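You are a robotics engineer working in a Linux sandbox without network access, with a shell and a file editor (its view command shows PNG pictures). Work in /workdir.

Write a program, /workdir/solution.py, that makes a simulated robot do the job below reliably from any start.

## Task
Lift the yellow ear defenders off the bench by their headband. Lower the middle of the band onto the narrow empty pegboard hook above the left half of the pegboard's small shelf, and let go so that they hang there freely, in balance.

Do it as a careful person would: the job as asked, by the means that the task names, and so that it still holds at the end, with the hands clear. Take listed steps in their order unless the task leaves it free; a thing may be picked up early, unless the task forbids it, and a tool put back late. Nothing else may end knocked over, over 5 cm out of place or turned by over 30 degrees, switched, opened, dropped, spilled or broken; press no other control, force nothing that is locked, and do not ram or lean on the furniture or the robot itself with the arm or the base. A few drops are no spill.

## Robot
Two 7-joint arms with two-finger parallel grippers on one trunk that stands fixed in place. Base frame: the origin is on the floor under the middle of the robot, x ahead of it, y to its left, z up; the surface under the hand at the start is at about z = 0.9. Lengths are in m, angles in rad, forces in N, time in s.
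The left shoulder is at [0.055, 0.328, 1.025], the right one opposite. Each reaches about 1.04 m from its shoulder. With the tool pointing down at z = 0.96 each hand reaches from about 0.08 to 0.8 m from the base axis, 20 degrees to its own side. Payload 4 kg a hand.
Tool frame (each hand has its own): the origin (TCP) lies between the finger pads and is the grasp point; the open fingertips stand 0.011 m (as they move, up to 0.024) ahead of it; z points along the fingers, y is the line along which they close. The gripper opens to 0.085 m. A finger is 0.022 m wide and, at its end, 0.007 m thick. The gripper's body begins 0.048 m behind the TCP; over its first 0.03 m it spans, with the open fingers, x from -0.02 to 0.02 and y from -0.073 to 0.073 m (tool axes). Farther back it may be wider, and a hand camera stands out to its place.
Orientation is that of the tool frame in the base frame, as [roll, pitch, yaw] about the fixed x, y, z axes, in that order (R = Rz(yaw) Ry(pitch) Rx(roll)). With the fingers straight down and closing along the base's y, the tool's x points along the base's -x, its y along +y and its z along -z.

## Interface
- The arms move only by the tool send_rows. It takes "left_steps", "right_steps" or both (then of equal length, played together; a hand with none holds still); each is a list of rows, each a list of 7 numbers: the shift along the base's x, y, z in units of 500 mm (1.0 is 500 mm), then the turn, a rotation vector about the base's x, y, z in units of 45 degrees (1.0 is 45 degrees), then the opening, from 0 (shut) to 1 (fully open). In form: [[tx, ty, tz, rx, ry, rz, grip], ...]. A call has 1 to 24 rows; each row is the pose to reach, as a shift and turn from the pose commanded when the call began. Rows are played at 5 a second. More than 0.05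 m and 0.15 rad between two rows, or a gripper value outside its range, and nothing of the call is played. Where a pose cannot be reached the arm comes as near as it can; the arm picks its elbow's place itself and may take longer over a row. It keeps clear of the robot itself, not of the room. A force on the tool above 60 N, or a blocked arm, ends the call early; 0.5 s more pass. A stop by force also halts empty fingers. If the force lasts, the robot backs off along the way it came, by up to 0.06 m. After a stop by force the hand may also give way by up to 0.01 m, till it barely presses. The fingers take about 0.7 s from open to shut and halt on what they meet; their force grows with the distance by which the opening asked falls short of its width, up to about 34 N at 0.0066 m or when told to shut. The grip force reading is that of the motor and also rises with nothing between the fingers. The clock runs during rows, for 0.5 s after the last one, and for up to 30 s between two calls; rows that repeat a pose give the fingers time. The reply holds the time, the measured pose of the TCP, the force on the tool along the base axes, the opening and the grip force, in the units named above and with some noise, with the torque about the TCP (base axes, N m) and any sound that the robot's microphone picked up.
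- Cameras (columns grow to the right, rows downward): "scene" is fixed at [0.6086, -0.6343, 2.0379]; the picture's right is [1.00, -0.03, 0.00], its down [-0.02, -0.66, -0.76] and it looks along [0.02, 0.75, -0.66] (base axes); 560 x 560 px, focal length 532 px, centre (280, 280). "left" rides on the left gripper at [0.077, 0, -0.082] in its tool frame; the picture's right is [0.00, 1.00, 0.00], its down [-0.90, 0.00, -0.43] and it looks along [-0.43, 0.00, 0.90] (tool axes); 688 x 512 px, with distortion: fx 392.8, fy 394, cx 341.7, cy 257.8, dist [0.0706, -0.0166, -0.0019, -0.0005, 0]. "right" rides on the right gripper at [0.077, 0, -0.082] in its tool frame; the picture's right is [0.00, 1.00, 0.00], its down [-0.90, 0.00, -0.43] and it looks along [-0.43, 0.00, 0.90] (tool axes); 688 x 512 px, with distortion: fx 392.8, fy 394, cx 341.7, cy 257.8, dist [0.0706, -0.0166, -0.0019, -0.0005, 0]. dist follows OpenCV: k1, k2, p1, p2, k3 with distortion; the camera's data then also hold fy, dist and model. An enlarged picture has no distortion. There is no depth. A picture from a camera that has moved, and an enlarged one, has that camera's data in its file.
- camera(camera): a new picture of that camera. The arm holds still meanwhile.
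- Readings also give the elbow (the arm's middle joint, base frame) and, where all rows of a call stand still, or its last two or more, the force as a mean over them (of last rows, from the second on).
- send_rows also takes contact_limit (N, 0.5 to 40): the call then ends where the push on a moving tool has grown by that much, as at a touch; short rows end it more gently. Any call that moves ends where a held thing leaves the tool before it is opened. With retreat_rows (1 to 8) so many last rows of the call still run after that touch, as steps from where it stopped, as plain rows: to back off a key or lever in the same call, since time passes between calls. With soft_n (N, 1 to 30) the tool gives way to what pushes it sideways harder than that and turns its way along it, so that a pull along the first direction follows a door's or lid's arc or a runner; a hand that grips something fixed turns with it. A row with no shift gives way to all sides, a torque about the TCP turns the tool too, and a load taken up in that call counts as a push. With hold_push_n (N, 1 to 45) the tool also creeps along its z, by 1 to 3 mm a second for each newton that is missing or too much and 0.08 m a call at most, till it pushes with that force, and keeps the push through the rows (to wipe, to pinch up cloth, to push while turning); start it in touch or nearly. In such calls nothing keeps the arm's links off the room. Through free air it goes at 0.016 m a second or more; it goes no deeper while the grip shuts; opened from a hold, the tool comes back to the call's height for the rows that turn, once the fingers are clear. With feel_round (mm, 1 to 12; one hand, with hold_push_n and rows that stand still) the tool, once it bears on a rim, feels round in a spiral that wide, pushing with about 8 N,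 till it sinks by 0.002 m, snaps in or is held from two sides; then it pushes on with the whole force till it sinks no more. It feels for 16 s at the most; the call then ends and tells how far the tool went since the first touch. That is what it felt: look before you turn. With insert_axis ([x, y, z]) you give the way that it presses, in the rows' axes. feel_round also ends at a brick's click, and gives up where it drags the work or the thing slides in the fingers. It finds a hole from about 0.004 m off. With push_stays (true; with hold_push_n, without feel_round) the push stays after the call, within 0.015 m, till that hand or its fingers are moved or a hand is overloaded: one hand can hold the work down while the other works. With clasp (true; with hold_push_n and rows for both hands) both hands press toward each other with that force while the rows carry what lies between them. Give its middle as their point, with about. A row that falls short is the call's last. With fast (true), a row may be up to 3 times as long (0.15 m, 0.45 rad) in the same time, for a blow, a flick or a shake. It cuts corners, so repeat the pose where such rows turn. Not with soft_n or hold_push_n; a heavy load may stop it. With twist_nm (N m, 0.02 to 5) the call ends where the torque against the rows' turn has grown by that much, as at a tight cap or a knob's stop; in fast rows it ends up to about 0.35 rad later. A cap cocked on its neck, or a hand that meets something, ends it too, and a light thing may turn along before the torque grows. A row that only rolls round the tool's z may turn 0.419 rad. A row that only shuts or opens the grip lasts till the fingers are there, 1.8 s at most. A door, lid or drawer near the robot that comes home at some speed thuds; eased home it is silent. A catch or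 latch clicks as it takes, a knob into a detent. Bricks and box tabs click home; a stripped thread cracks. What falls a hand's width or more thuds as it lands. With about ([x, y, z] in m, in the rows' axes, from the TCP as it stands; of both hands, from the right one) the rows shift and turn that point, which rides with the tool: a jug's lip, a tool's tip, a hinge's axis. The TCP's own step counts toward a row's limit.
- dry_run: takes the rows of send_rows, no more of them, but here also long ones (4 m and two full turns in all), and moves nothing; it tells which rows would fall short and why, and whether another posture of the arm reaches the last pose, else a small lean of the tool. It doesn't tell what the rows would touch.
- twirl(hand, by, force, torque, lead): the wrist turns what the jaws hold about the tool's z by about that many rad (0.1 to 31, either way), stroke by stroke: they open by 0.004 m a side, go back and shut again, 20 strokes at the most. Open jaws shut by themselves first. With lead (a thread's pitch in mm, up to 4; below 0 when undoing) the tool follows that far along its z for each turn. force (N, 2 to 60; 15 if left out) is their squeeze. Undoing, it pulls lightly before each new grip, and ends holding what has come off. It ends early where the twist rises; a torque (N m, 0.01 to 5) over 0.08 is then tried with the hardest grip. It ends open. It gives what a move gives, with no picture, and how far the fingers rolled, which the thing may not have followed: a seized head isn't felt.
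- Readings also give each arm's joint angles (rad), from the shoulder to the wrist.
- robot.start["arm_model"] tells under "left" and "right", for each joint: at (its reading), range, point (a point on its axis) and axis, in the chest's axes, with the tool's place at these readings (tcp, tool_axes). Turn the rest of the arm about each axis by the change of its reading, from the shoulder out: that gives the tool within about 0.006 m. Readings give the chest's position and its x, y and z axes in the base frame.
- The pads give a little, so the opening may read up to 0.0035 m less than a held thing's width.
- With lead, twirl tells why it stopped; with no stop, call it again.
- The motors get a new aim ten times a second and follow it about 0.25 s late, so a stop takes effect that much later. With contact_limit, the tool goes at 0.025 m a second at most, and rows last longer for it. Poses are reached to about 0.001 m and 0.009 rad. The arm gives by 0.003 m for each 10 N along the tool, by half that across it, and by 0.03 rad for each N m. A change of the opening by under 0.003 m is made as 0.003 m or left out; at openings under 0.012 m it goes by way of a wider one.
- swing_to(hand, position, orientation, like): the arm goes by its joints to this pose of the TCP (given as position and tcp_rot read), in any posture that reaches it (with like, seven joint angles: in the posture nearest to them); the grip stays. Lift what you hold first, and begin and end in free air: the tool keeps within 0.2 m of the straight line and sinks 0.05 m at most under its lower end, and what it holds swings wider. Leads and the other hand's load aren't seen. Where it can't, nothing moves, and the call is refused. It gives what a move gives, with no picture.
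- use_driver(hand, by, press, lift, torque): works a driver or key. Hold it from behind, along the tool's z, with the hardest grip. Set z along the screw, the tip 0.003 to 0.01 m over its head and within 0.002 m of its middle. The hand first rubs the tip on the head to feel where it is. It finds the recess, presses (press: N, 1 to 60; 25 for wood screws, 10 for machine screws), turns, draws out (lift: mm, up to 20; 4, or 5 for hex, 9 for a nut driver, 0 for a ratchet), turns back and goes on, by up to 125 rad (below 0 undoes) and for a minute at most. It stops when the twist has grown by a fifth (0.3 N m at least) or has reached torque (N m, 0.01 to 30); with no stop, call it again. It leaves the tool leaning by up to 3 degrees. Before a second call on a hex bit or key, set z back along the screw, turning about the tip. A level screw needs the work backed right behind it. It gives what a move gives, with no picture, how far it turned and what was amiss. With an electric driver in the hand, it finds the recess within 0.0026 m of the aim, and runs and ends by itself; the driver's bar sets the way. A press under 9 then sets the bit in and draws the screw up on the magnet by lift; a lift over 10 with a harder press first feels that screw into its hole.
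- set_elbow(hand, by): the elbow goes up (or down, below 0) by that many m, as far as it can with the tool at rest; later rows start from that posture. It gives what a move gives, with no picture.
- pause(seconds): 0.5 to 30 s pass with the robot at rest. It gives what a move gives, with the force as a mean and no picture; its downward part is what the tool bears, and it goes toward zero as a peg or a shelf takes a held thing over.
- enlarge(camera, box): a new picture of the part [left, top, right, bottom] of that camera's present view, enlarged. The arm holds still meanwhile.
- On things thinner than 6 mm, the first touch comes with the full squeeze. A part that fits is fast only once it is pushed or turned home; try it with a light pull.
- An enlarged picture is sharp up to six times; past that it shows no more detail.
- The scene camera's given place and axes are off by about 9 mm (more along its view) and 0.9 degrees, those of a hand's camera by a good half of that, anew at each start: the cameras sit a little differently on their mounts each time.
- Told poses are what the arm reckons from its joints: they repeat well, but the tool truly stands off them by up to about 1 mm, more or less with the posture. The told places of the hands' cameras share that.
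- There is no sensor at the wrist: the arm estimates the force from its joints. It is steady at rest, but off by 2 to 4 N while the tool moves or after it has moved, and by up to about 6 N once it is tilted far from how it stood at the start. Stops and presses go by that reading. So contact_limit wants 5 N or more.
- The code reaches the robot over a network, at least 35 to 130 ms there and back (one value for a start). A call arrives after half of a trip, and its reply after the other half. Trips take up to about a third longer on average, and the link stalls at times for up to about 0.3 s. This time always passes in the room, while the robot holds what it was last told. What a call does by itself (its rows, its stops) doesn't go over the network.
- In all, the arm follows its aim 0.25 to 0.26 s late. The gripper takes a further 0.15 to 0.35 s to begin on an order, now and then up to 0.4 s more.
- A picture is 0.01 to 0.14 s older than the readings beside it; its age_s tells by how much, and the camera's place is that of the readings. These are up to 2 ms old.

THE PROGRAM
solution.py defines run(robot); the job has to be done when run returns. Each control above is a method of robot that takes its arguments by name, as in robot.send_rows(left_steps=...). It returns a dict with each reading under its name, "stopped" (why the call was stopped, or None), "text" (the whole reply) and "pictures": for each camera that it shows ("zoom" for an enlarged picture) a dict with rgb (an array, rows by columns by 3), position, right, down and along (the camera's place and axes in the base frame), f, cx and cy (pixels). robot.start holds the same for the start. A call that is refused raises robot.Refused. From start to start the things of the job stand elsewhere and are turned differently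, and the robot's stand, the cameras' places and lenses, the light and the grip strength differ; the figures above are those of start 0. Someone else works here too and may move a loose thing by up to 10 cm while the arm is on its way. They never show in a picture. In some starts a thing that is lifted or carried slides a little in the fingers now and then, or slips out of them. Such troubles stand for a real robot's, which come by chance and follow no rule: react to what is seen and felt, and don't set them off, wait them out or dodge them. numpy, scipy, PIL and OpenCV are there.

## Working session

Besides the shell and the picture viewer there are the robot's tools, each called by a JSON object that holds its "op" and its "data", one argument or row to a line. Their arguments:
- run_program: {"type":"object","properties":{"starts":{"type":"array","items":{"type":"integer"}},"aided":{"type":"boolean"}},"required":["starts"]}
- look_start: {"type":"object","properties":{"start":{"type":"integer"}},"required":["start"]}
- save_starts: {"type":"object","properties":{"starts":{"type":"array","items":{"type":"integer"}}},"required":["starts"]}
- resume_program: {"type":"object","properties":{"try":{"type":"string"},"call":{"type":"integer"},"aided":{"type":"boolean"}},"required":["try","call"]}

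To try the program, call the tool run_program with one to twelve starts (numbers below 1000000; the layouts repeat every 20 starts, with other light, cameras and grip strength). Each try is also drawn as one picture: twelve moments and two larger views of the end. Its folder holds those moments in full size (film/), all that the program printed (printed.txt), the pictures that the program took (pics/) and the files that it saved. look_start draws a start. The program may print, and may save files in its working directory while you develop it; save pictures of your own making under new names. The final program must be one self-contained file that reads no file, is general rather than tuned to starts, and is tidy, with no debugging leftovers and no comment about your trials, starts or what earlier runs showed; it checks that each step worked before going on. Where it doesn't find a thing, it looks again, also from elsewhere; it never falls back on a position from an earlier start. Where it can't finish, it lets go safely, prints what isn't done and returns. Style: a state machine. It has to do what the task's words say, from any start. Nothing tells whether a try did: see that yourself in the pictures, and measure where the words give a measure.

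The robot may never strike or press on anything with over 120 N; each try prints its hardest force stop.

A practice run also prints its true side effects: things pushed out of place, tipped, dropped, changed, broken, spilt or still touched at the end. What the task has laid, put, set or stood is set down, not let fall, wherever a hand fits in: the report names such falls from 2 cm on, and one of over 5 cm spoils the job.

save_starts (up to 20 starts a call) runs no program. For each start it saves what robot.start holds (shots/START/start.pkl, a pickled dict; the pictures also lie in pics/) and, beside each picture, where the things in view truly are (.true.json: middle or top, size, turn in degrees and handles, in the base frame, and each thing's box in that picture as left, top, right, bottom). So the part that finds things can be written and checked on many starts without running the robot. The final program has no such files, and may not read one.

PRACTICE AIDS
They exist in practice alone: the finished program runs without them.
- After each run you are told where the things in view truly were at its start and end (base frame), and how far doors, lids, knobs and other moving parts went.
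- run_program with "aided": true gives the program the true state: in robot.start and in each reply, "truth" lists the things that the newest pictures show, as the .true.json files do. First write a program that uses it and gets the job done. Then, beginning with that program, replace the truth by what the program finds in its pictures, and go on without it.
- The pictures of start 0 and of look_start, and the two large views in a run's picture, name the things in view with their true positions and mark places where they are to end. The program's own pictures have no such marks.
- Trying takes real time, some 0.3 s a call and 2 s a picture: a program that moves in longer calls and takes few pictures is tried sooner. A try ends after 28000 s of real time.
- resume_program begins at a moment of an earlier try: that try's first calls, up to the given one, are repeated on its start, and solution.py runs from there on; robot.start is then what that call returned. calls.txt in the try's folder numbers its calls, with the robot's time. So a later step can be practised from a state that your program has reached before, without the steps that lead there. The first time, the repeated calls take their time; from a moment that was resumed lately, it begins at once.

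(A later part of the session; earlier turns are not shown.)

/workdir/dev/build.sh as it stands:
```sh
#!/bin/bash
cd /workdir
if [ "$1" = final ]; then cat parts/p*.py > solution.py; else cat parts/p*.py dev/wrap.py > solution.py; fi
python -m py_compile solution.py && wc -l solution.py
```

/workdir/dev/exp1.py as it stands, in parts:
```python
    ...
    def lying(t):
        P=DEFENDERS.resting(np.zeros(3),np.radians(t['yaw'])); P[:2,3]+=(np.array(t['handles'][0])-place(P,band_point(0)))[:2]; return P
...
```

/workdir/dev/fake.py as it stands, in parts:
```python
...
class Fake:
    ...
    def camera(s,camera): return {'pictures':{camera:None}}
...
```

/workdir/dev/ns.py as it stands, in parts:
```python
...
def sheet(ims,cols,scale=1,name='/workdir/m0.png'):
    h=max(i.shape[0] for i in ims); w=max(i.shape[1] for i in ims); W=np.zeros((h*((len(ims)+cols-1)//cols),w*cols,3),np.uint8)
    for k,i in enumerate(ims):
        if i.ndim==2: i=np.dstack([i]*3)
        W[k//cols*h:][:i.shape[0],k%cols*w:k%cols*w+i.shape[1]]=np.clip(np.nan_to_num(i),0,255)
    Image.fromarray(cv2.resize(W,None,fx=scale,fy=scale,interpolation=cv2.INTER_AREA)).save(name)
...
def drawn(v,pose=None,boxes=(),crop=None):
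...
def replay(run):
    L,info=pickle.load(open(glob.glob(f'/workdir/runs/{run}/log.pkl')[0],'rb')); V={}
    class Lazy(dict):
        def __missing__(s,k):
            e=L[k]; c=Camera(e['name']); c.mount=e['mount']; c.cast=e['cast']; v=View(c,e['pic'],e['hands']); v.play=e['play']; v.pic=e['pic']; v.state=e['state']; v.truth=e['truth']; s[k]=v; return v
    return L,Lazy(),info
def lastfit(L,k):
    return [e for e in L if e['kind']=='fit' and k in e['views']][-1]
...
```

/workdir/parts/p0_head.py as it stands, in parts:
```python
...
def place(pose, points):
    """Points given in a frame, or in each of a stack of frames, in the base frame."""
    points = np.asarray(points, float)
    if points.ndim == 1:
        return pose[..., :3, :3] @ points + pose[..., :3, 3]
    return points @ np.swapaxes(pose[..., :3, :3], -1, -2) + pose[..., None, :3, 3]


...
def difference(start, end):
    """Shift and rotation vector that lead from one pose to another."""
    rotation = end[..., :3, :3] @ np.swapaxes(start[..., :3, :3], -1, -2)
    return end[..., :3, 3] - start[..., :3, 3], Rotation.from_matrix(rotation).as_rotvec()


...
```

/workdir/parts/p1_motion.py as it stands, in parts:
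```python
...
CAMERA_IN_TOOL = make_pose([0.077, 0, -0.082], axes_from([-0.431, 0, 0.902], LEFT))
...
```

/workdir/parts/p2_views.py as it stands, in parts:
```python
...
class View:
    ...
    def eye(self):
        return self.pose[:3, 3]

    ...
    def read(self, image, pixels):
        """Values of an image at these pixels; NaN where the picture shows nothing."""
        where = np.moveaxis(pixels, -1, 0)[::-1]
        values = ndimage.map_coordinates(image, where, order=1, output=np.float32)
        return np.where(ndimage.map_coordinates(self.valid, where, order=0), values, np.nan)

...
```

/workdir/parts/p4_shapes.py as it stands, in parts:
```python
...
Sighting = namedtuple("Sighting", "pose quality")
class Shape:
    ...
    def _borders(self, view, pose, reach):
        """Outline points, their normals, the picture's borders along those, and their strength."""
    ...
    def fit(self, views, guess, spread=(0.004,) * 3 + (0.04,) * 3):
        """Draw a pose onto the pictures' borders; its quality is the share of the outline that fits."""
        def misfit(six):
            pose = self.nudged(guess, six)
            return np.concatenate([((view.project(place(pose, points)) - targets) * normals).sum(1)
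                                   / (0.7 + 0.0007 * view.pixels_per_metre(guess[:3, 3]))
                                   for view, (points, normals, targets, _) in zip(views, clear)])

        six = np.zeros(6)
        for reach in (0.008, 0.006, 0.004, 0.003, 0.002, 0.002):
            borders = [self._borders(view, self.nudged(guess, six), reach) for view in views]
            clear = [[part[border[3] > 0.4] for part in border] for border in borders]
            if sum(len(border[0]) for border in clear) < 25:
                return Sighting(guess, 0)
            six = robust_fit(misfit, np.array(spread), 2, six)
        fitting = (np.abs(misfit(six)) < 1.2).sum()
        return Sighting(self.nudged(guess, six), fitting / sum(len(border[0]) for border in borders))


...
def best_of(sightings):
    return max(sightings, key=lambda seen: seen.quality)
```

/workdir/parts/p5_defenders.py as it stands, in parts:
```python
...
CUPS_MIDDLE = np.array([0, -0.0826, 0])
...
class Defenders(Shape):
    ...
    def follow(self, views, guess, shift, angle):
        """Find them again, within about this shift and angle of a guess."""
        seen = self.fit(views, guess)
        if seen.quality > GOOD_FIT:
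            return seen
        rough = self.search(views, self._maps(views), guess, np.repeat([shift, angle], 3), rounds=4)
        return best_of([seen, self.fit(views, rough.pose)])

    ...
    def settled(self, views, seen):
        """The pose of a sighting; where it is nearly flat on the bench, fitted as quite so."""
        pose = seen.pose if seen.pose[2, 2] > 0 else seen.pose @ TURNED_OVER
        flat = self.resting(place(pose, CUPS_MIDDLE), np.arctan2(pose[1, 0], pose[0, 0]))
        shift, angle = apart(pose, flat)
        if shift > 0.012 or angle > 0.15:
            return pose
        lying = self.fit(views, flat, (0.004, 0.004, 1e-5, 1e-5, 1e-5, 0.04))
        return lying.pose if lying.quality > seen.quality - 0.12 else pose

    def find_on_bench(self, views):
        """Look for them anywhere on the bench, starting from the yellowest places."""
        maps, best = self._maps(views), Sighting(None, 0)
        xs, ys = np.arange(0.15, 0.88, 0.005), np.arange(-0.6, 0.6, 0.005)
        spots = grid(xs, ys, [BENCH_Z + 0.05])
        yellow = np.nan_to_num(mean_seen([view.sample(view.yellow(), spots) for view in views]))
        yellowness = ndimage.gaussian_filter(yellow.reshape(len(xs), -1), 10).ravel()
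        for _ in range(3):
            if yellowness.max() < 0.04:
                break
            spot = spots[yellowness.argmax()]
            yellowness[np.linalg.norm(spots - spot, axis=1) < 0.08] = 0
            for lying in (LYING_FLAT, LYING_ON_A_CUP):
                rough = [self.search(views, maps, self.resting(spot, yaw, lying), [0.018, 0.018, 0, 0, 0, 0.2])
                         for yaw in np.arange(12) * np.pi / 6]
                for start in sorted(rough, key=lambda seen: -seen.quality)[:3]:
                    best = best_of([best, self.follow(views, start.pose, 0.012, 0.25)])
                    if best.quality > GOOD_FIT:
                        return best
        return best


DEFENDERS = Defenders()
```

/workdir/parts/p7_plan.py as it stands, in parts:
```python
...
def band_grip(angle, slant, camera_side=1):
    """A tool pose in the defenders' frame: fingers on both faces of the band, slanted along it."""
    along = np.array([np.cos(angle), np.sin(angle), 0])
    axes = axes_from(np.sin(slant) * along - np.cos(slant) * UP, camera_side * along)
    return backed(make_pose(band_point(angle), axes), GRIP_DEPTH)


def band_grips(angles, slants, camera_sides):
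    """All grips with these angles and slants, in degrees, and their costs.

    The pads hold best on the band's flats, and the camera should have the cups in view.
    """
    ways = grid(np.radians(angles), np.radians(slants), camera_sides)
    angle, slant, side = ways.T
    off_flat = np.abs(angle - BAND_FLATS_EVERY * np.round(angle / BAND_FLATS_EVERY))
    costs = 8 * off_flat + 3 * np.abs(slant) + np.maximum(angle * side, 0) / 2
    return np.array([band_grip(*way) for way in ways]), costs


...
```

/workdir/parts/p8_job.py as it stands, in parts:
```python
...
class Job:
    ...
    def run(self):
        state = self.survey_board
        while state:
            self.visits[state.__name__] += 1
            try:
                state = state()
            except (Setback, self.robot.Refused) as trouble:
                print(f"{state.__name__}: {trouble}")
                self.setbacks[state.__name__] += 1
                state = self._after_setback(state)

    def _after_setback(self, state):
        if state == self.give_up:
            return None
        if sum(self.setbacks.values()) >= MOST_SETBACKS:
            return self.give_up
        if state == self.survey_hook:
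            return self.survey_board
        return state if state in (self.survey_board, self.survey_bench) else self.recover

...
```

View /workdir/m0.png

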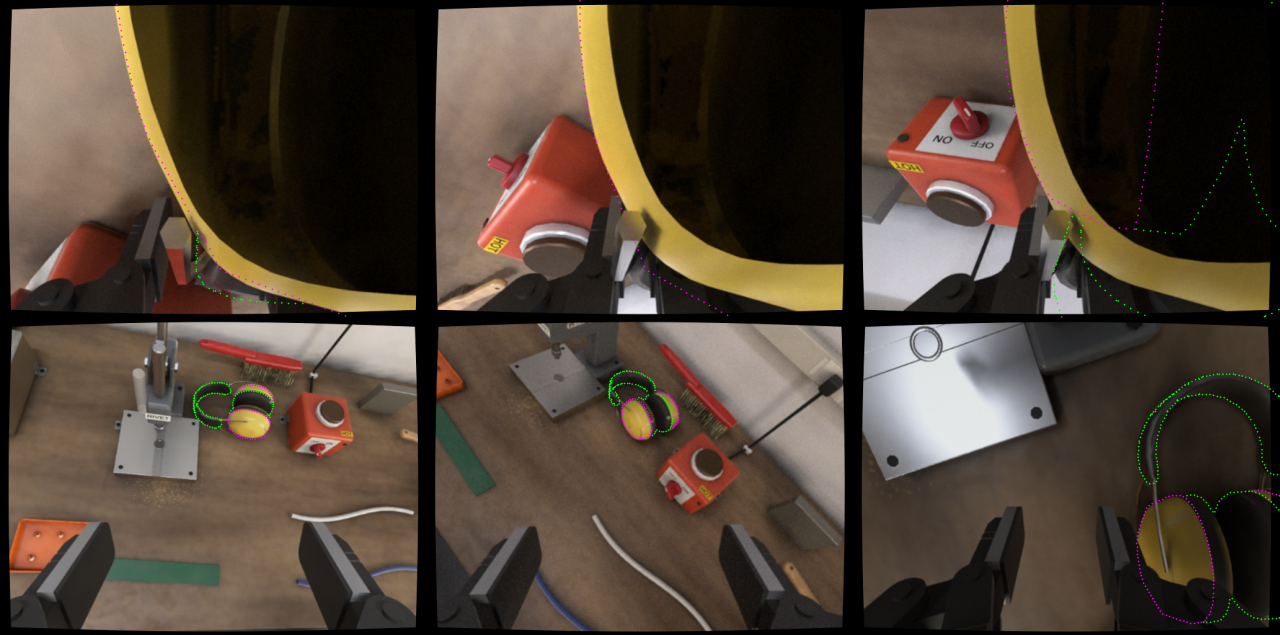

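```bash
cd /workdir/dev; cat > t16.py <<'E'
from ns import *
ims=[]
for run in ('010_start25','007_start3','010_start21','010_start34'):
  L,V,info=replay(run); ks=[k for k,e in enumerate(L) if e['kind']=='view' and e['state'] in('survey_bench',)][:2]
  P=max([e for e in L if e['kind']=='fit' and ks[0] in e['views']],key=lambda e:e['q'])['pose']
  for k in ks:
    s=DEFENDERS.fit([V[k]],P); b=DEFENDERS._borders(V[k],s.pose,.002); print(run,k,round(s.quality,2),(difference(P,s.pose)[0]*1000).round(1),len(b[0]),(b[3]>.4).mean().round(2),(np.concatenate(difference(np.eye(4),V[k].camera.mount))*1000).round(1))
    if run in('010_start25','007_start3'): ims.append(drawn(V[k],P,crop=0.12))
sheet(ims,4,0.8)
for run in ('010_start25','010_start35','010_start28'):
  L,V,info=replay(run)
  print([(e['state'],len(DEFENDERS._borders(V[k],lastfit(L,k)['pose'],.002)[0])) for k,e in enumerate(L) if e['kind']=='view' and e['state'] not in('survey_board','survey_hook')])
E
python t16.py
```

```text
010_start25 28 0.86 [1.3 0.1 2.6] 199 0.93 [  3.5   0.2   8.7 -14.8  -4.5   1. ]
010_start25 32 0.73 [-4.1 -2.2  0.1] 189 0.85 [ 2.   0.5  2.  -4.4 15.3  5.7]
007_start3 27 0.85 [ 3.5 -1.8 -0.9] 233 0.95 [ 3.7 -1.8 -6.  -7.6  8.3  0.2]
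007_start3 31 0.85 [ 0.7  1.8 -4.9] 206 0.91 [-0.7  3.5  2.9 -2.6 -1.7  9.7]
010_start21 27 0.94 [ 1.3 -0.4  0.5] 221 0.98 [ -5.3  -1.6 -12.4   0.1  -3.9  -0.8]
010_start21 31 0.84 [ 0.6  0.5 -3.1] 214 0.91 [-2.2  2.9  0.4 -6.3  1.7  2.8]
010_start34 28 0.96 [-0.2 -0.4 -1. ] 202 0.99 [  0.8   1.9 -15.3   5.1  -2.6  -1.9]
010_start34 33 0.92 [ 0.9  0.5 -0.6] 218 0.97 [-0.8  0.5  3.3  0.5 -2.8  3.8]
[('survey_bench', 197), ('survey_bench', 195), ('reach_for_band', 232), ('reach_for_band', 319), ('grasp', 133), ('lift', 99), ('line_up', 308), ('line_up', 98), ('pass_tip', 282), ('pass_tip', 103), ('lower', 247), ('lower', 99), ('lower', 245), ('lower', 102), ('inspect', 291), ('inspect', 368)]
[('survey_bench', 234), ('survey_bench', 220), ('reach_for_band', 276), ('grasp', 140), ('lift', 126), ('line_up', 313), ('line_up', 123), ('pass_tip', 302), ('pass_tip', 123), ('lower', 265), ('lower', 123), ('lower', 264), ('lower', 121), ('inspect', 294), ('inspect', 281)]
[('survey_bench', 213), ('survey_bench', 214), ('reach_for_band', 364), ('grasp', 87), ('lift', 63), ('set_down', 58), ('reach_for_band', 271), ('grasp', 132), ('lift', 124), ('line_up', 281), ('line_up', 125), ('pass_tip', 274), ('pass_tip', 124), ('lower', 260), ('lower', 127), ('lower', 232), ('lower', 127), ('inspect', 257), ('inspect', 285)]
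```

View /workdir/m0.png

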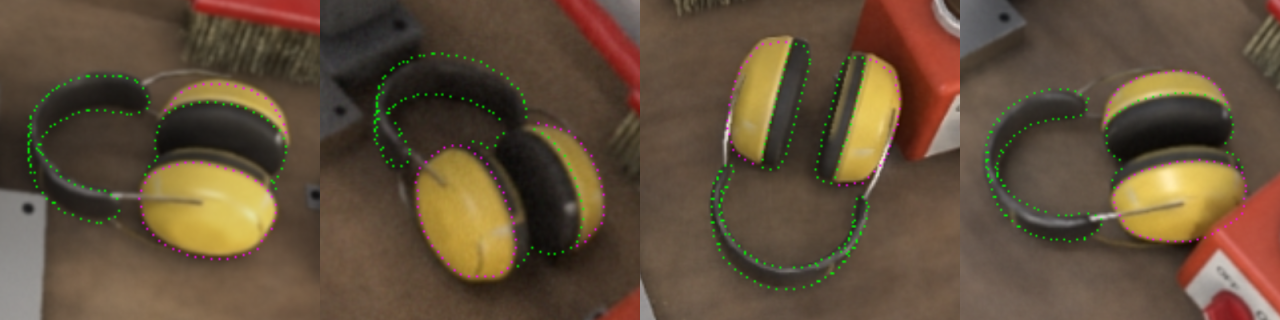

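```bash
cd /workdir; python - <<'E'
def rep(p,a,b):
    s=open(p).read(); assert s.count(a)==1,(p,a,s.count(a)); open(p,'w').write(s.replace(a,b))
p='parts/p7_plan.py'
rep(p,'''    The pads hold best on the band's flats, and the camera should have the cups in view.
''','''    The pads hold best on the band's flats, and the camera must not come close to a cup.
''')
rep(p,'''    costs = 8 * off_flat + 3 * np.abs(slant) + np.maximum(angle * side, 0) / 2
    return np.array([band_grip(*way) for way in ways]), costs''','''    grips = np.array([band_grip(*way) for way in ways])
    lens_gap = np.linalg.norm(place(grips, CAMERA_IN_TOOL[:3, 3]) - CUPS_MIDDLE, axis=1)
    return grips, 8 * off_flat + 3 * np.abs(slant) + 150 * np.maximum(0.125 - lens_gap, 0)''')
rep(p,"angle, slant, side = ways.T","angle, slant, _ = ways.T")
p='parts/p4_shapes.py'
rep(p,"fitting / sum(len(border[0]) for border in borders))","fitting / max(sum(len(border[0]) for border in borders), 70))")
p='parts/p5_defenders.py'
rep(p,'''                    best = best_of([best, self.follow(views, start.pose, 0.012, 0.25)])
''','''                    seen = self.follow(views, start.pose, 0.012, 0.25)
                    # From this far the cameras may disagree a little, so each also judges alone.
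                    singly = np.mean([self.fit([view], seen.pose).quality for view in views])
                    best = best_of([best, seen, Sighting(seen.pose, singly)])
''')
rep(p,"return lying.pose if lying.quality > seen.quality - 0.12 else pose","return lying.pose if lying.quality > self.fit(views, pose).quality - 0.12 else pose")
E
cd dev; cat > t16.py <<'E'
from ns import *
for run in ('010_start25','010_start21','010_start34'):
  L,V,info=replay(run); ks=[k for k,e in enumerate(L) if e['kind']=='view' and e['name']=='right' and e['state'] in('line_up','pass_tip','lower')][:3]
  for k in ks: print(run,L[k]['state'],V[k].pic['age_s'],(np.concatenate(difference(V[ks[-1]].told,V[k].told))*1000).round(1),(np.concatenate(difference(np.eye(4),V[k].play))*1000).round(1))
  ks=[k for k,e in enumerate(L) if e['kind']=='view' and e['state'] in('survey_bench',)][:2]; views=[V[k] for k in ks]
  t=time.time(); s=DEFENDERS.find_on_bench(views); print(s.quality,place(DEFENDERS.settled(views,s),DEFENDERS.middle),time.time()-t)
for a in (0,45,90):
  print(a,[[round(float(np.linalg.norm(place(band_grip(np.radians(a),np.radians(b),s),CAMERA_IN_TOOL[:3,3])-CUPS_MIDDLE)),3) for b in(-20,0,20)] for s in(1,-1)])
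E
python t16.py
```

```text
010_start25 line_up 0.045 [ 0.1  0.2 -0.1 -0.1  0.1  0.4] [-0.3 -2.   0.   2.6 -0.8  0.8]
010_start25 pass_tip 0.047 [ 0.2 -0.1 -0.1  0.1  0.2 -0.1] [-0.7 -1.7 -0.   3.  -0.1  0.7]
010_start25 lower 0.038 [0. 0. 0. 0. 0. 0.] [-0.4 -1.9  0.   3.  -0.4  0.5]
0.7930503030617002 [ 0.6644 -0.0026  0.9331] 2.2214996814727783
010_start21 line_up 0.031 [ 0.3  0.2 -0.3  0.2  0.3  0.3] [ 0.4 -0.5  0.1  0.3 -0.4  0.1]
010_start21 pass_tip 0.024 [ 0.   0.1  0.  -0.  -0.  -0.1] [ 0.4 -0.3  0.1  0.6 -0.2  0. ]
010_start21 lower 0.037 [0. 0. 0. 0. 0. 0.] [ 0.4 -0.1  0.3  0.9 -0.1 -0.2]
0.8885135852824337 [ 0.6716 -0.0531  0.9332] 1.7983579635620117
010_start34 line_up 0.047 [ 0.1  0.1 -0.1 -0.1  0.2  0.3] [ 1.4  0.1  0.4 -1.7  1.   0.5]
010_start34 pass_tip 0.029 [0.1 0.  0.  0.1 0.2 0.1] [ 1.2  0.2  0.2 -1.5  1.8  0.6]
010_start34 lower 0.049 [0. 0. 0. 0. 0. 0.] [ 1.3 -0.   0.4 -1.5  1.4  0.5]
0.9385091743119266 [ 0.5813 -0.0363  0.9332] 1.9266903400421143
0 [[0.183, 0.183, 0.183], [0.183, 0.183, 0.183]]
45 [[0.207, 0.199, 0.188], [0.16, 0.146, 0.135]]
90 [[0.203, 0.191, 0.175], [0.131, 0.106, 0.083]]
```

```bash
cd /workdir; dev/build.sh
```

```text
1644 solution.py
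```

{"op": "run_program", "data": {
  "starts": [23,24,26,27,29,30,32,33,36,39]
}}

```text
start 23: the program ran to its end; ended at 545 s after 260 calls; force stops 0; side effects: none; picture: runs/011_start23/film.png
truly, at the start (base frame, m): ear defenders middle [0.591, -0.067, 0.941], turned 55.0 degrees; bottom second west pegboard hook top [0.828, 0.064, 1.603], turned -90.0 degrees; copper rivet middle [0.351, 0.322, 0.908], turned 90.0 degrees; copper rivet middle [0.35, 0.361, 0.908], turned 90.0 degrees; parts tray middle [0.33, 0.32, 0.909], turned -90.0 degrees; copper rivet middle [0.351, 0.28, 0.908], turned 90.0 degrees; rope length middle [0.43, -0.32, 0.905]; copper rivet middle [0.309, 0.318, 0.908], turned 90.0 degrees; copper rivet middle [0.309, 0.361, 0.908], turned 90.0 degrees; copper rivet middle [0.308, 0.281, 0.908], turned 90.0 degrees; rope length middle [0.29, -0.32, 0.905]; rivet press ram middle [0.55, 0.16, 1.079], slid to -0.0 (shut 0.0, open 0.066); rope end sealer power switch middle [0.57, -0.212, 0.945], turned to -0.0 degrees (shut 0.0, open 90.0); salt-crusted hinge middle [0.37, 0.54, 0.914], turned -90.0 degrees; rivet press lever middle [0.605, 0.16, 1.263], turned to -0.0 degrees (shut 0.0, open 76.0); leather strap middle [0.334, 0.07, 0.902], turned -92.0 degrees
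truly, at the end (base frame, m): ear defenders middle [0.476, -0.058, 0.941], turned 30.0 degrees; bottom second west pegboard hook top [0.828, 0.064, 1.603], turned -90.0 degrees; leather strap middle [0.334, 0.07, 0.902], turned -92.0 degrees; rope end sealer power switch middle [0.57, -0.212, 0.945], turned to -0.0 degrees (shut 0.0, open 90.0); rope length middle [0.43, -0.32, 0.905]; rope length middle [0.29, -0.32, 0.905]; rivet press ram middle [0.55, 0.16, 1.079], slid to -0.0 (shut 0.0, open 0.066); copper rivet middle [0.308, 0.281, 0.908], turned 90.0 degrees; copper rivet middle [0.351, 0.322, 0.908], turned 90.0 degrees; parts tray middle [0.33, 0.32, 0.909], turned -90.0 degrees; copper rivet middle [0.309, 0.318, 0.908], turned 90.0 degrees; bench vice jaw middle [0.309, -0.7, 0.976], slid to -0.0 (shut -0.02, open 0.031); hand brush middle [0.815, -0.05, 0.939], turned -90.0 degrees; copper rivet middle [0.35, 0.361, 0.908], turned 90.0 degrees; copper rivet middle [0.309, 0.361, 0.908], turned 90.0 degrees; rivet press lever middle [0.605, 0.16, 1.263], turned to -0.0 degrees (shut 0.0, open 76.0)
truly, parts that move: rivet press ram slides from 0 (shut) to 66 (open) mm: -0 at the start, -0 to -0 on the way, -0 at the end; rope end sealer power switch turns from 0 (shut) to 90 (open) degrees: -0 at the start, -0 to -0 on the way, -0 at the end; rivet press lever turns from 0 (shut) to 76 (open) degrees: -0 at the start, -0 to -0 on the way, -0 at the end; bench vice jaw slides from -20 (shut) to 31 (open) mm: -0 at the start, -0 to -0 on the way, -0 at the end
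grasp: the band is not between the fingers
grasp: the band is not between the fingers
grasp: the band is not between the fingers
grasp: the band is not between the fingers
grasp: the band is not between the fingers
grasp: the band is not between the fingers
grasp: the band is not between the fingers
grasp: the band is not between the fingers
grasp: the band is not between the fingers
grasp: the band is not between the fingers
Not done: the ear defenders are not hanging on the hook.

start 24: the program ran to its end; ended at 151 s after 85 calls; force stops 0; side effects: none; picture: runs/011_start24/film.png
truly, at the start (base frame, m): ear defenders middle [0.636, -0.03, 0.941], turned -135.0 degrees; bottom second west pegboard hook top [0.828, 0.064, 1.603], turned -90.0 degrees; copper rivet middle [0.351, 0.322, 0.908], turned 90.0 degrees; copper rivet middle [0.35, 0.361, 0.908], turned 90.0 degrees; parts tray middle [0.33, 0.32, 0.909], turned -90.0 degrees; copper rivet middle [0.351, 0.28, 0.908], turned 90.0 degrees; rope length middle [0.43, -0.32, 0.905]; copper rivet middle [0.309, 0.318, 0.908], turned 90.0 degrees; copper rivet middle [0.309, 0.361, 0.908], turned 90.0 degrees; copper rivet middle [0.308, 0.281, 0.908], turned 90.0 degrees; rope length middle [0.29, -0.32, 0.905]; rivet press ram middle [0.55, 0.16, 1.079], slid to -0.0 (shut 0.0, open 0.066); rope end sealer power switch middle [0.57, -0.212, 0.945], turned to -0.0 degrees (shut 0.0, open 90.0); salt-crusted hinge middle [0.37, 0.54, 0.914], turned -90.0 degrees; rivet press lever middle [0.605, 0.16, 1.263], turned to -0.0 degrees (shut 0.0, open 76.0); leather strap middle [0.391, 0.07, 0.902], turned -92.0 degrees
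truly, at the end (base frame, m): ear defenders middle [0.818, 0.065, 1.517], turned -90.0 degrees; bottom second west pegboard hook top [0.828, 0.064, 1.603], turned -90.0 degrees; adjustable spanner middle [0.864, 0.139, 1.707], turned -175.0 degrees; rivet press lever middle [0.605, 0.16, 1.263], turned to -0.0 degrees (shut 0.0, open 76.0); cross screwdriver middle [0.831, -0.165, 1.51], turned -42.0 degrees; spanner middle [0.86, 0.319, 1.722], turned 168.0 degrees; ratchet middle [0.863, -0.241, 1.713], turned -180.0 degrees
truly, parts that move: rivet press ram slides from 0 (shut) to 66 (open) mm: -0 at the start, -0 to -0 on the way, -0 at the end; rope end sealer power switch turns from 0 (shut) to 90 (open) degrees: -0 at the start, -0 to -0 on the way, -0 at the end; rivet press lever turns from 0 (shut) to 76 (open) degrees: -0 at the start, -0 to -0 on the way, -0 at the end; frame bench fourth drawer slides from 0 (shut) to 320 (open) mm: 0 at the start, 0 to 0 on the way, 0 at the end; bench vice jaw slides from -20 (shut) to 31 (open) mm: -0 at the start, -0 to -0 on the way, -0 at the end
Done: the defenders hang on the hook, 0.1 mm off the band's middle.

start 26: the program ran to its end; ended at 270 s after 138 calls; force stops 0; side effects: none; picture: runs/011_start26/film.png
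truly, at the start (base frame, m): ear defenders middle [0.602, 0.022, 0.941], turned 179.0 degrees; bottom second west pegboard hook top [0.828, 0.114, 1.603], turned -90.0 degrees; rivet press ram middle [0.55, 0.21, 1.079], slid to -0.0 (shut 0.0, open 0.066); copper rivet middle [0.351, 0.33, 0.908], turned 90.0 degrees; copper rivet middle [0.351, 0.372, 0.908], turned 90.0 degrees; copper rivet middle [0.308, 0.331, 0.908], turned 90.0 degrees; parts tray middle [0.33, 0.37, 0.909], turned -90.0 degrees; copper rivet middle [0.309, 0.368, 0.908], turned 90.0 degrees; copper rivet middle [0.35, 0.411, 0.908], turned 90.0 degrees; rope length middle [0.43, -0.27, 0.905]; copper rivet middle [0.309, 0.411, 0.908], turned 90.0 degrees; rope length middle [0.29, -0.27, 0.905]; rivet press lever middle [0.605, 0.21, 1.263], turned to -0.0 degrees (shut 0.0, open 76.0); leather strap middle [0.423, 0.12, 0.902], turned -92.0 degrees; rope end sealer power switch middle [0.57, -0.162, 0.945], turned to -0.0 degrees (shut 0.0, open 90.0); ultrasonic cleaner start button middle [0.535, 0.55, 0.95], slid to -0.0 (shut 0.0, open 0.004)
truly, at the end (base frame, m): ear defenders middle [0.819, 0.114, 1.517], turned -90.0 degrees; bottom second west pegboard hook top [0.828, 0.114, 1.603], turned -90.0 degrees; rivet press lever middle [0.605, 0.21, 1.263], turned to -0.0 degrees (shut 0.0, open 76.0); adjustable spanner middle [0.864, 0.189, 1.707], turned -175.0 degrees; cross screwdriver middle [0.831, -0.115, 1.51], turned -42.0 degrees; spanner middle [0.86, 0.369, 1.722], turned 168.0 degrees; ratchet middle [0.863, -0.191, 1.713], turned -180.0 degrees; rivet press ram middle [0.55, 0.21, 1.079], slid to -0.0 (shut 0.0, open 0.066)
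truly, parts that move: rivet press ram slides from 0 (shut) to 66 (open) mm: -0 at the start, -0 to -0 on the way, -0 at the end; rivet press lever turns from 0 (shut) to 76 (open) degrees: -0 at the start, -0 to -0 on the way, -0 at the end; rope end sealer power switch turns from 0 (shut) to 90 (open) degrees: -0 at the start, -0 to -0 on the way, -0 at the end; ultrasonic cleaner start button slides from 0 (shut) to 4 (open) mm: -0 at the start, -0 to -0 on the way, -0 at the end
reach_for_band: the defenders are no longer where they lay
lift: the defenders are not in the hand
Done: the defenders hang on the hook, 0.4 mm off the band's middle.

start 27: the program ran to its end; ended at 156 s after 86 calls; force stops 0; side effects: none; picture: runs/011_start27/film.png
truly, at the start (base frame, m): ear defenders middle [0.521, -0.04, 0.941], turned 4.0 degrees; bottom second west pegboard hook top [0.828, 0.064, 1.603], turned -90.0 degrees; copper rivet middle [0.351, 0.322, 0.908], turned 90.0 degrees; copper rivet middle [0.35, 0.361, 0.908], turned 90.0 degrees; parts tray middle [0.33, 0.32, 0.909], turned -90.0 degrees; copper rivet middle [0.351, 0.28, 0.908], turned 90.0 degrees; rope length middle [0.43, -0.32, 0.905]; copper rivet middle [0.309, 0.318, 0.908], turned 90.0 degrees; copper rivet middle [0.309, 0.361, 0.908], turned 90.0 degrees; copper rivet middle [0.308, 0.281, 0.908], turned 90.0 degrees; rope length middle [0.29, -0.32, 0.905]; rivet press ram middle [0.55, 0.16, 1.079], slid to -0.0 (shut 0.0, open 0.066); rope end sealer power switch middle [0.57, -0.212, 0.945], turned to -0.0 degrees (shut 0.0, open 90.0); salt-crusted hinge middle [0.37, 0.54, 0.914], turned -90.0 degrees; rivet press lever middle [0.605, 0.16, 1.263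], turned to -0.0 degrees (shut 0.0, open 76.0); leather strap middle [0.347, 0.07, 0.902], turned -92.0 degrees
truly, at the end (base frame, m): ear defenders middle [0.82, 0.065, 1.517], turned -90.0 degrees; bottom second west pegboard hook top [0.828, 0.064, 1.603], turned -90.0 degrees; adjustable spanner middle [0.864, 0.139, 1.707], turned -175.0 degrees; rivet press lever middle [0.605, 0.16, 1.263], turned to -0.0 degrees (shut 0.0, open 76.0); cross screwdriver middle [0.831, -0.165, 1.51], turned -42.0 degrees; spanner middle [0.86, 0.319, 1.722], turned 168.0 degrees; ratchet middle [0.863, -0.241, 1.713], turned -180.0 degrees
truly, parts that move: rivet press ram slides from 0 (shut) to 66 (open) mm: -0 at the start, -0 to -0 on the way, -0 at the end; rope end sealer power switch turns from 0 (shut) to 90 (open) degrees: -0 at the start, -0 to -0 on the way, -0 at the end; rivet press lever turns from 0 (shut) to 76 (open) degrees: -0 at the start, -0 to -0 on the way, -0 at the end; ultrasonic cleaner lid turns from 0 (shut) to 100 (open) degrees: -0 at the start, -0 to -0 on the way, -0 at the end
Done: the defenders hang on the hook, 0.2 mm off the band's middle.

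start 29: the program ran to its end; ended at 153 s after 93 calls; force stops 0; side effects: none; picture: runs/011_start29/film.png
truly, at the start (base frame, m): ear defenders middle [0.593, -0.066, 0.941], turned -99.0 degrees; bottom second west pegboard hook top [0.828, 0.064, 1.603], turned -90.0 degrees; copper rivet middle [0.351, 0.322, 0.908], turned 90.0 degrees; copper rivet middle [0.35, 0.361, 0.908], turned 90.0 degrees; parts tray middle [0.33, 0.32, 0.909], turned -90.0 degrees; copper rivet middle [0.351, 0.28, 0.908], turned 90.0 degrees; rope length middle [0.43, -0.32, 0.905]; copper rivet middle [0.309, 0.318, 0.908], turned 90.0 degrees; copper rivet middle [0.309, 0.361, 0.908], turned 90.0 degrees; copper rivet middle [0.308, 0.281, 0.908], turned 90.0 degrees; rope length middle [0.29, -0.32, 0.905]; rivet press ram middle [0.55, 0.16, 1.079], slid to -0.0 (shut 0.0, open 0.066); ultrasonic cleaner start button middle [0.535, 0.5, 0.95], slid to -0.0 (shut 0.0, open 0.004); rope end sealer power switch middle [0.57, -0.212, 0.945], turned to -0.0 degrees (shut 0.0, open 90.0); salt-crusted hinge middle [0.37, 0.54, 0.914], turned -90.0 degrees; rivet press lever middle [0.605, 0.16, 1.263], turned to -0.0 degrees (shut 0.0, open 76.0)
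truly, at the end (base frame, m): ear defenders middle [0.819, 0.065, 1.517], turned -90.0 degrees; bottom second west pegboard hook top [0.828, 0.064, 1.603], turned -90.0 degrees; adjustable spanner middle [0.864, 0.139, 1.707], turned -175.0 degrees; rivet press lever middle [0.605, 0.16, 1.263], turned to -0.0 degrees (shut 0.0, open 76.0); cross screwdriver middle [0.831, -0.165, 1.51], turned -42.0 degrees; spanner middle [0.86, 0.319, 1.722], turned 168.0 degrees; ratchet middle [0.863, -0.241, 1.713], turned -180.0 degrees
truly, parts that move: rivet press ram slides from 0 (shut) to 66 (open) mm: -0 at the start, -0 to -0 on the way, -0 at the end; ultrasonic cleaner start button slides from 0 (shut) to 4 (open) mm: -0 at the start, -0 to -0 on the way, -0 at the end; rope end sealer power switch turns from 0 (shut) to 90 (open) degrees: -0 at the start, -0 to -0 on the way, -0 at the end; rivet press lever turns from 0 (shut) to 76 (open) degrees: -0 at the start, -0 to -0 on the way, -0 at the end; ultrasonic cleaner lid turns from 0 (shut) to 100 (open) degrees: -0 at the start, -0 to -0 on the way, -0 at the end
Done: the defenders hang on the hook, 1.8 mm off the band's middle.

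start 30: the program ran to its end; ended at 281 s after 138 calls; force stops 0; side effects: none; picture: runs/011_start30/film.png
truly, at the start (base frame, m): ear defenders middle [0.568, -0.025, 0.941], turned 106.0 degrees; bottom second west pegboard hook top [0.828, 0.064, 1.603], turned -90.0 degrees; copper rivet middle [0.351, 0.322, 0.908], turned 90.0 degrees; copper rivet middle [0.35, 0.361, 0.908], turned 90.0 degrees; parts tray middle [0.33, 0.32, 0.909], turned -90.0 degrees; copper rivet middle [0.351, 0.28, 0.908], turned 90.0 degrees; rope length middle [0.43, -0.32, 0.905]; copper rivet middle [0.309, 0.318, 0.908], turned 90.0 degrees; copper rivet middle [0.309, 0.361, 0.908], turned 90.0 degrees; copper rivet middle [0.308, 0.281, 0.908], turned 90.0 degrees; rope length middle [0.29, -0.32, 0.905]; rivet press ram middle [0.55, 0.16, 1.079], slid to -0.0 (shut 0.0, open 0.066); rope end sealer power switch middle [0.57, -0.212, 0.945], turned to -0.0 degrees (shut 0.0, open 90.0); salt-crusted hinge middle [0.37, 0.54, 0.914], turned -90.0 degrees; rivet press lever middle [0.605, 0.16, 1.263], turned to -0.0 degrees (shut 0.0, open 76.0); leather strap middle [0.413, 0.07, 0.902], turned -92.0 degrees
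truly, at the end (base frame, m): ear defenders middle [0.82, 0.065, 1.517], turned -90.0 degrees; bottom second west pegboard hook top [0.828, 0.064, 1.603], turned -90.0 degrees; adjustable spanner middle [0.864, 0.139, 1.707], turned -175.0 degrees; cross screwdriver middle [0.831, -0.165, 1.51], turned -42.0 degrees; rivet press lever middle [0.605, 0.16, 1.263], turned to -0.0 degrees (shut 0.0, open 76.0); spanner middle [0.86, 0.319, 1.722], turned 168.0 degrees; ratchet middle [0.863, -0.241, 1.713], turned -180.0 degrees
truly, parts that move: rivet press ram slides from 0 (shut) to 66 (open) mm: -0 at the start, -0 to -0 on the way, -0 at the end; rope end sealer power switch turns from 0 (shut) to 90 (open) degrees: -0 at the start, -0 to -0 on the way, -0 at the end; rivet press lever turns from 0 (shut) to 76 (open) degrees: -0 at the start, -0 to -0 on the way, -0 at the end; bench vice jaw slides from -20 (shut) to 31 (open) mm: -0 at the start, -0 to -0 on the way, -0 at the end; ultrasonic cleaner start button slides from 0 (shut) to 4 (open) mm: -0 at the start, -0 to -0 on the way, -0 at the end
reach_for_band: the defenders are no longer where they lay
Done: the defenders hang on the hook, 0.9 mm off the band's middle.

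start 32: the program ran to its end; ended at 208 s after 113 calls; force stops 0; side effects: none; picture: runs/011_start32/film.png
truly, at the start (base frame, m): ear defenders middle [0.679, -0.015, 0.941], turned 172.0 degrees; bottom second west pegboard hook top [0.828, 0.064, 1.603], turned -90.0 degrees; copper rivet middle [0.351, 0.322, 0.908], turned 90.0 degrees; copper rivet middle [0.35, 0.361, 0.908], turned 90.0 degrees; parts tray middle [0.33, 0.32, 0.909], turned -90.0 degrees; copper rivet middle [0.351, 0.28, 0.908], turned 90.0 degrees; rope length middle [0.43, -0.32, 0.905]; copper rivet middle [0.309, 0.318, 0.908], turned 90.0 degrees; copper rivet middle [0.309, 0.361, 0.908], turned 90.0 degrees; copper rivet middle [0.308, 0.281, 0.908], turned 90.0 degrees; rope length middle [0.29, -0.32, 0.905]; rivet press ram middle [0.55, 0.16, 1.079], slid to -0.0 (shut 0.0, open 0.066); rope end sealer power switch middle [0.57, -0.212, 0.945], turned to -0.0 degrees (shut 0.0, open 90.0); salt-crusted hinge middle [0.37, 0.54, 0.914], turned -90.0 degrees; rivet press lever middle [0.605, 0.16, 1.263], turned to -0.0 degrees (shut 0.0, open 76.0); leather strap middle [0.436, 0.07, 0.902], turned -92.0 degrees
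truly, at the end (base frame, m): ear defenders middle [0.819, 0.065, 1.517], turned -89.0 degrees; bottom second west pegboard hook top [0.828, 0.064, 1.603], turned -90.0 degrees; adjustable spanner middle [0.864, 0.139, 1.707], turned -175.0 degrees; rivet press lever middle [0.605, 0.16, 1.263], turned to -0.0 degrees (shut 0.0, open 76.0); cross screwdriver middle [0.831, -0.165, 1.51], turned -42.0 degrees; spanner middle [0.86, 0.319, 1.722], turned 168.0 degrees; ratchet middle [0.863, -0.241, 1.713], turned -180.0 degrees
truly, parts that move: rivet press ram slides from 0 (shut) to 66 (open) mm: -0 at the start, -0 to -0 on the way, -0 at the end; rope end sealer power switch turns from 0 (shut) to 90 (open) degrees: -0 at the start, -0 to -0 on the way, -0 at the end; rivet press lever turns from 0 (shut) to 76 (open) degrees: -0 at the start, -0 to -0 on the way, -0 at the end; bench vice jaw slides from -20 (shut) to 31 (open) mm: -0 at the start, -0 to -0 on the way, -0 at the end
Done: the defenders hang on the hook, 0.4 mm off the band's middle.

start 33: the program ran to its end; ended at 185 s after 104 calls; force stops 0; side effects: none; picture: runs/011_start33/film.png
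truly, at the start (base frame, m): ear defenders middle [0.6, -0.05, 0.941], turned 85.0 degrees; bottom second west pegboard hook top [0.828, 0.064, 1.603], turned -90.0 degrees; copper rivet middle [0.351, 0.322, 0.908], turned 90.0 degrees; copper rivet middle [0.35, 0.361, 0.908], turned 90.0 degrees; parts tray middle [0.33, 0.32, 0.909], turned -90.0 degrees; copper rivet middle [0.351, 0.28, 0.908], turned 90.0 degrees; rope length middle [0.43, -0.32, 0.905]; copper rivet middle [0.309, 0.318, 0.908], turned 90.0 degrees; copper rivet middle [0.309, 0.361, 0.908], turned 90.0 degrees; copper rivet middle [0.308, 0.281, 0.908], turned 90.0 degrees; rope length middle [0.29, -0.32, 0.905]; rivet press ram middle [0.55, 0.16, 1.079], slid to -0.0 (shut 0.0, open 0.066); rope end sealer power switch middle [0.57, -0.212, 0.945], turned to -0.0 degrees (shut 0.0, open 90.0); salt-crusted hinge middle [0.37, 0.54, 0.914], turned -90.0 degrees; rivet press lever middle [0.605, 0.16, 1.263], turned to -0.0 degrees (shut 0.0, open 76.0); leather strap middle [0.356, 0.07, 0.902], turned -92.0 degrees
truly, at the end (base frame, m): ear defenders middle [0.819, 0.065, 1.517], turned -90.0 degrees; bottom second west pegboard hook top [0.828, 0.064, 1.603], turned -90.0 degrees; adjustable spanner middle [0.864, 0.139, 1.707], turned -175.0 degrees; cross screwdriver middle [0.831, -0.165, 1.51], turned -42.0 degrees; rivet press lever middle [0.605, 0.16, 1.263], turned to -0.0 degrees (shut 0.0, open 76.0); spanner middle [0.86, 0.319, 1.722], turned 168.0 degrees; ratchet middle [0.863, -0.241, 1.713], turned -180.0 degrees
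truly, parts that move: rivet press ram slides from 0 (shut) to 66 (open) mm: -0 at the start, -0 to -0 on the way, -0 at the end; rope end sealer power switch turns from 0 (shut) to 90 (open) degrees: -0 at the start, -0 to -0 on the way, -0 at the end; rivet press lever turns from 0 (shut) to 76 (open) degrees: -0 at the start, -0 to -0 on the way, -0 at the end; ultrasonic cleaner lid turns from 0 (shut) to 100 (open) degrees: -0 at the start, -0 to -0 on the way, -0 at the end
Done: the defenders hang on the hook, 0.5 mm off the band's middle.

start 36: the program ran to its end; ended at 290 s after 147 calls; force stops 0; side effects: none; picture: runs/011_start36/film.png
truly, at the start (base frame, m): ear defenders middle [0.562, -0.009, 0.941], turned 118.0 degrees; bottom second west pegboard hook top [0.828, 0.064, 1.603], turned -90.0 degrees; copper rivet middle [0.351, 0.322, 0.908], turned 90.0 degrees; copper rivet middle [0.35, 0.361, 0.908], turned 90.0 degrees; parts tray middle [0.33, 0.32, 0.909], turned -90.0 degrees; copper rivet middle [0.351, 0.28, 0.908], turned 90.0 degrees; rope length middle [0.43, -0.32, 0.905]; copper rivet middle [0.309, 0.318, 0.908], turned 90.0 degrees; copper rivet middle [0.309, 0.361, 0.908], turned 90.0 degrees; copper rivet middle [0.308, 0.281, 0.908], turned 90.0 degrees; rope length middle [0.29, -0.32, 0.905]; rivet press ram middle [0.55, 0.16, 1.079], slid to -0.0 (shut 0.0, open 0.066); rope end sealer power switch middle [0.57, -0.212, 0.945], turned to -0.0 degrees (shut 0.0, open 90.0); salt-crusted hinge middle [0.37, 0.54, 0.914], turned -90.0 degrees; rivet press lever middle [0.605, 0.16, 1.263], turned to -0.0 degrees (shut 0.0, open 76.0); leather strap middle [0.231, 0.07, 0.902], turned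 -92.0 degrees
truly, at the end (base frame, m): ear defenders middle [0.82, 0.065, 1.517], turned -90.0 degrees; bottom second west pegboard hook top [0.828, 0.064, 1.603], turned -90.0 degrees; adjustable spanner middle [0.864, 0.139, 1.707], turned -175.0 degrees; rivet press lever middle [0.605, 0.16, 1.263], turned to -0.0 degrees (shut 0.0, open 76.0); cross screwdriver middle [0.831, -0.165, 1.51], turned -42.0 degrees; spanner middle [0.86, 0.319, 1.722], turned 168.0 degrees; ratchet middle [0.863, -0.241, 1.713], turned -180.0 degrees
truly, parts that move: rivet press ram slides from 0 (shut) to 66 (open) mm: -0 at the start, -0 to -0 on the way, -0 at the end; rope end sealer power switch turns from 0 (shut) to 90 (open) degrees: -0 at the start, -0 to -0 on the way, -0 at the end; rivet press lever turns from 0 (shut) to 76 (open) degrees: -0 at the start, -0 to -0 on the way, -0 at the end
set_down: the left arm was stopped: stopped (left hand): the held thing left the tool; the commanded pose is now the measured one
lift: the defenders are not in the hand
Done: the defenders hang on the hook, 1.0 mm off the band's middle.

start 39: the program ran to its end; ended at 389 s after 191 calls; force stops 0; side effects: none; picture: runs/011_start39/film.png
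truly, at the start (base frame, m): ear defenders middle [0.611, -0.036, 0.941], turned 33.0 degrees; bottom second west pegboard hook top [0.828, 0.064, 1.603], turned -90.0 degrees; copper rivet middle [0.351, 0.322, 0.908], turned 90.0 degrees; copper rivet middle [0.35, 0.361, 0.908], turned 90.0 degrees; parts tray middle [0.33, 0.32, 0.909], turned -90.0 degrees; copper rivet middle [0.351, 0.28, 0.908], turned 90.0 degrees; rope length middle [0.43, -0.32, 0.905]; copper rivet middle [0.309, 0.318, 0.908], turned 90.0 degrees; copper rivet middle [0.309, 0.361, 0.908], turned 90.0 degrees; copper rivet middle [0.308, 0.281, 0.908], turned 90.0 degrees; rope length middle [0.29, -0.32, 0.905]; rivet press ram middle [0.55, 0.16, 1.079], slid to -0.0 (shut 0.0, open 0.066); rope end sealer power switch middle [0.57, -0.212, 0.945], turned to -0.0 degrees (shut 0.0, open 90.0); salt-crusted hinge middle [0.37, 0.54, 0.914], turned -90.0 degrees; rivet press lever middle [0.605, 0.16, 1.263], turned to -0.0 degrees (shut 0.0, open 76.0); leather strap middle [0.317, 0.07, 0.902], turned -92.0 degrees
truly, at the end (base frame, m): ear defenders middle [0.82, 0.065, 1.517], turned -90.0 degrees; bottom second west pegboard hook top [0.828, 0.064, 1.603], turned -90.0 degrees; adjustable spanner middle [0.864, 0.139, 1.707], turned -175.0 degrees; cross screwdriver middle [0.831, -0.165, 1.51], turned -42.0 degrees; rivet press lever middle [0.605, 0.16, 1.263], turned to -0.0 degrees (shut 0.0, open 76.0); spanner middle [0.86, 0.319, 1.722], turned 168.0 degrees; ratchet middle [0.863, -0.241, 1.713], turned -180.0 degrees
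truly, parts that move: rivet press ram slides from 0 (shut) to 66 (open) mm: -0 at the start, -0 to -0 on the way, -0 at the end; rope end sealer power switch turns from 0 (shut) to 90 (open) degrees: -0 at the start, -0 to -0 on the way, -0 at the end; rivet press lever turns from 0 (shut) to 76 (open) degrees: -0 at the start, -0 to -0 on the way, -0 at the end; ultrasonic cleaner lid turns from 0 (shut) to 100 (open) degrees: -0 at the start, -0 to -0 on the way, -0 at the end
lift: the defenders are not in the hand
lift: the defenders are not in the hand
Done: the defenders hang on the hook, 0.8 mm off the band's middle.
```

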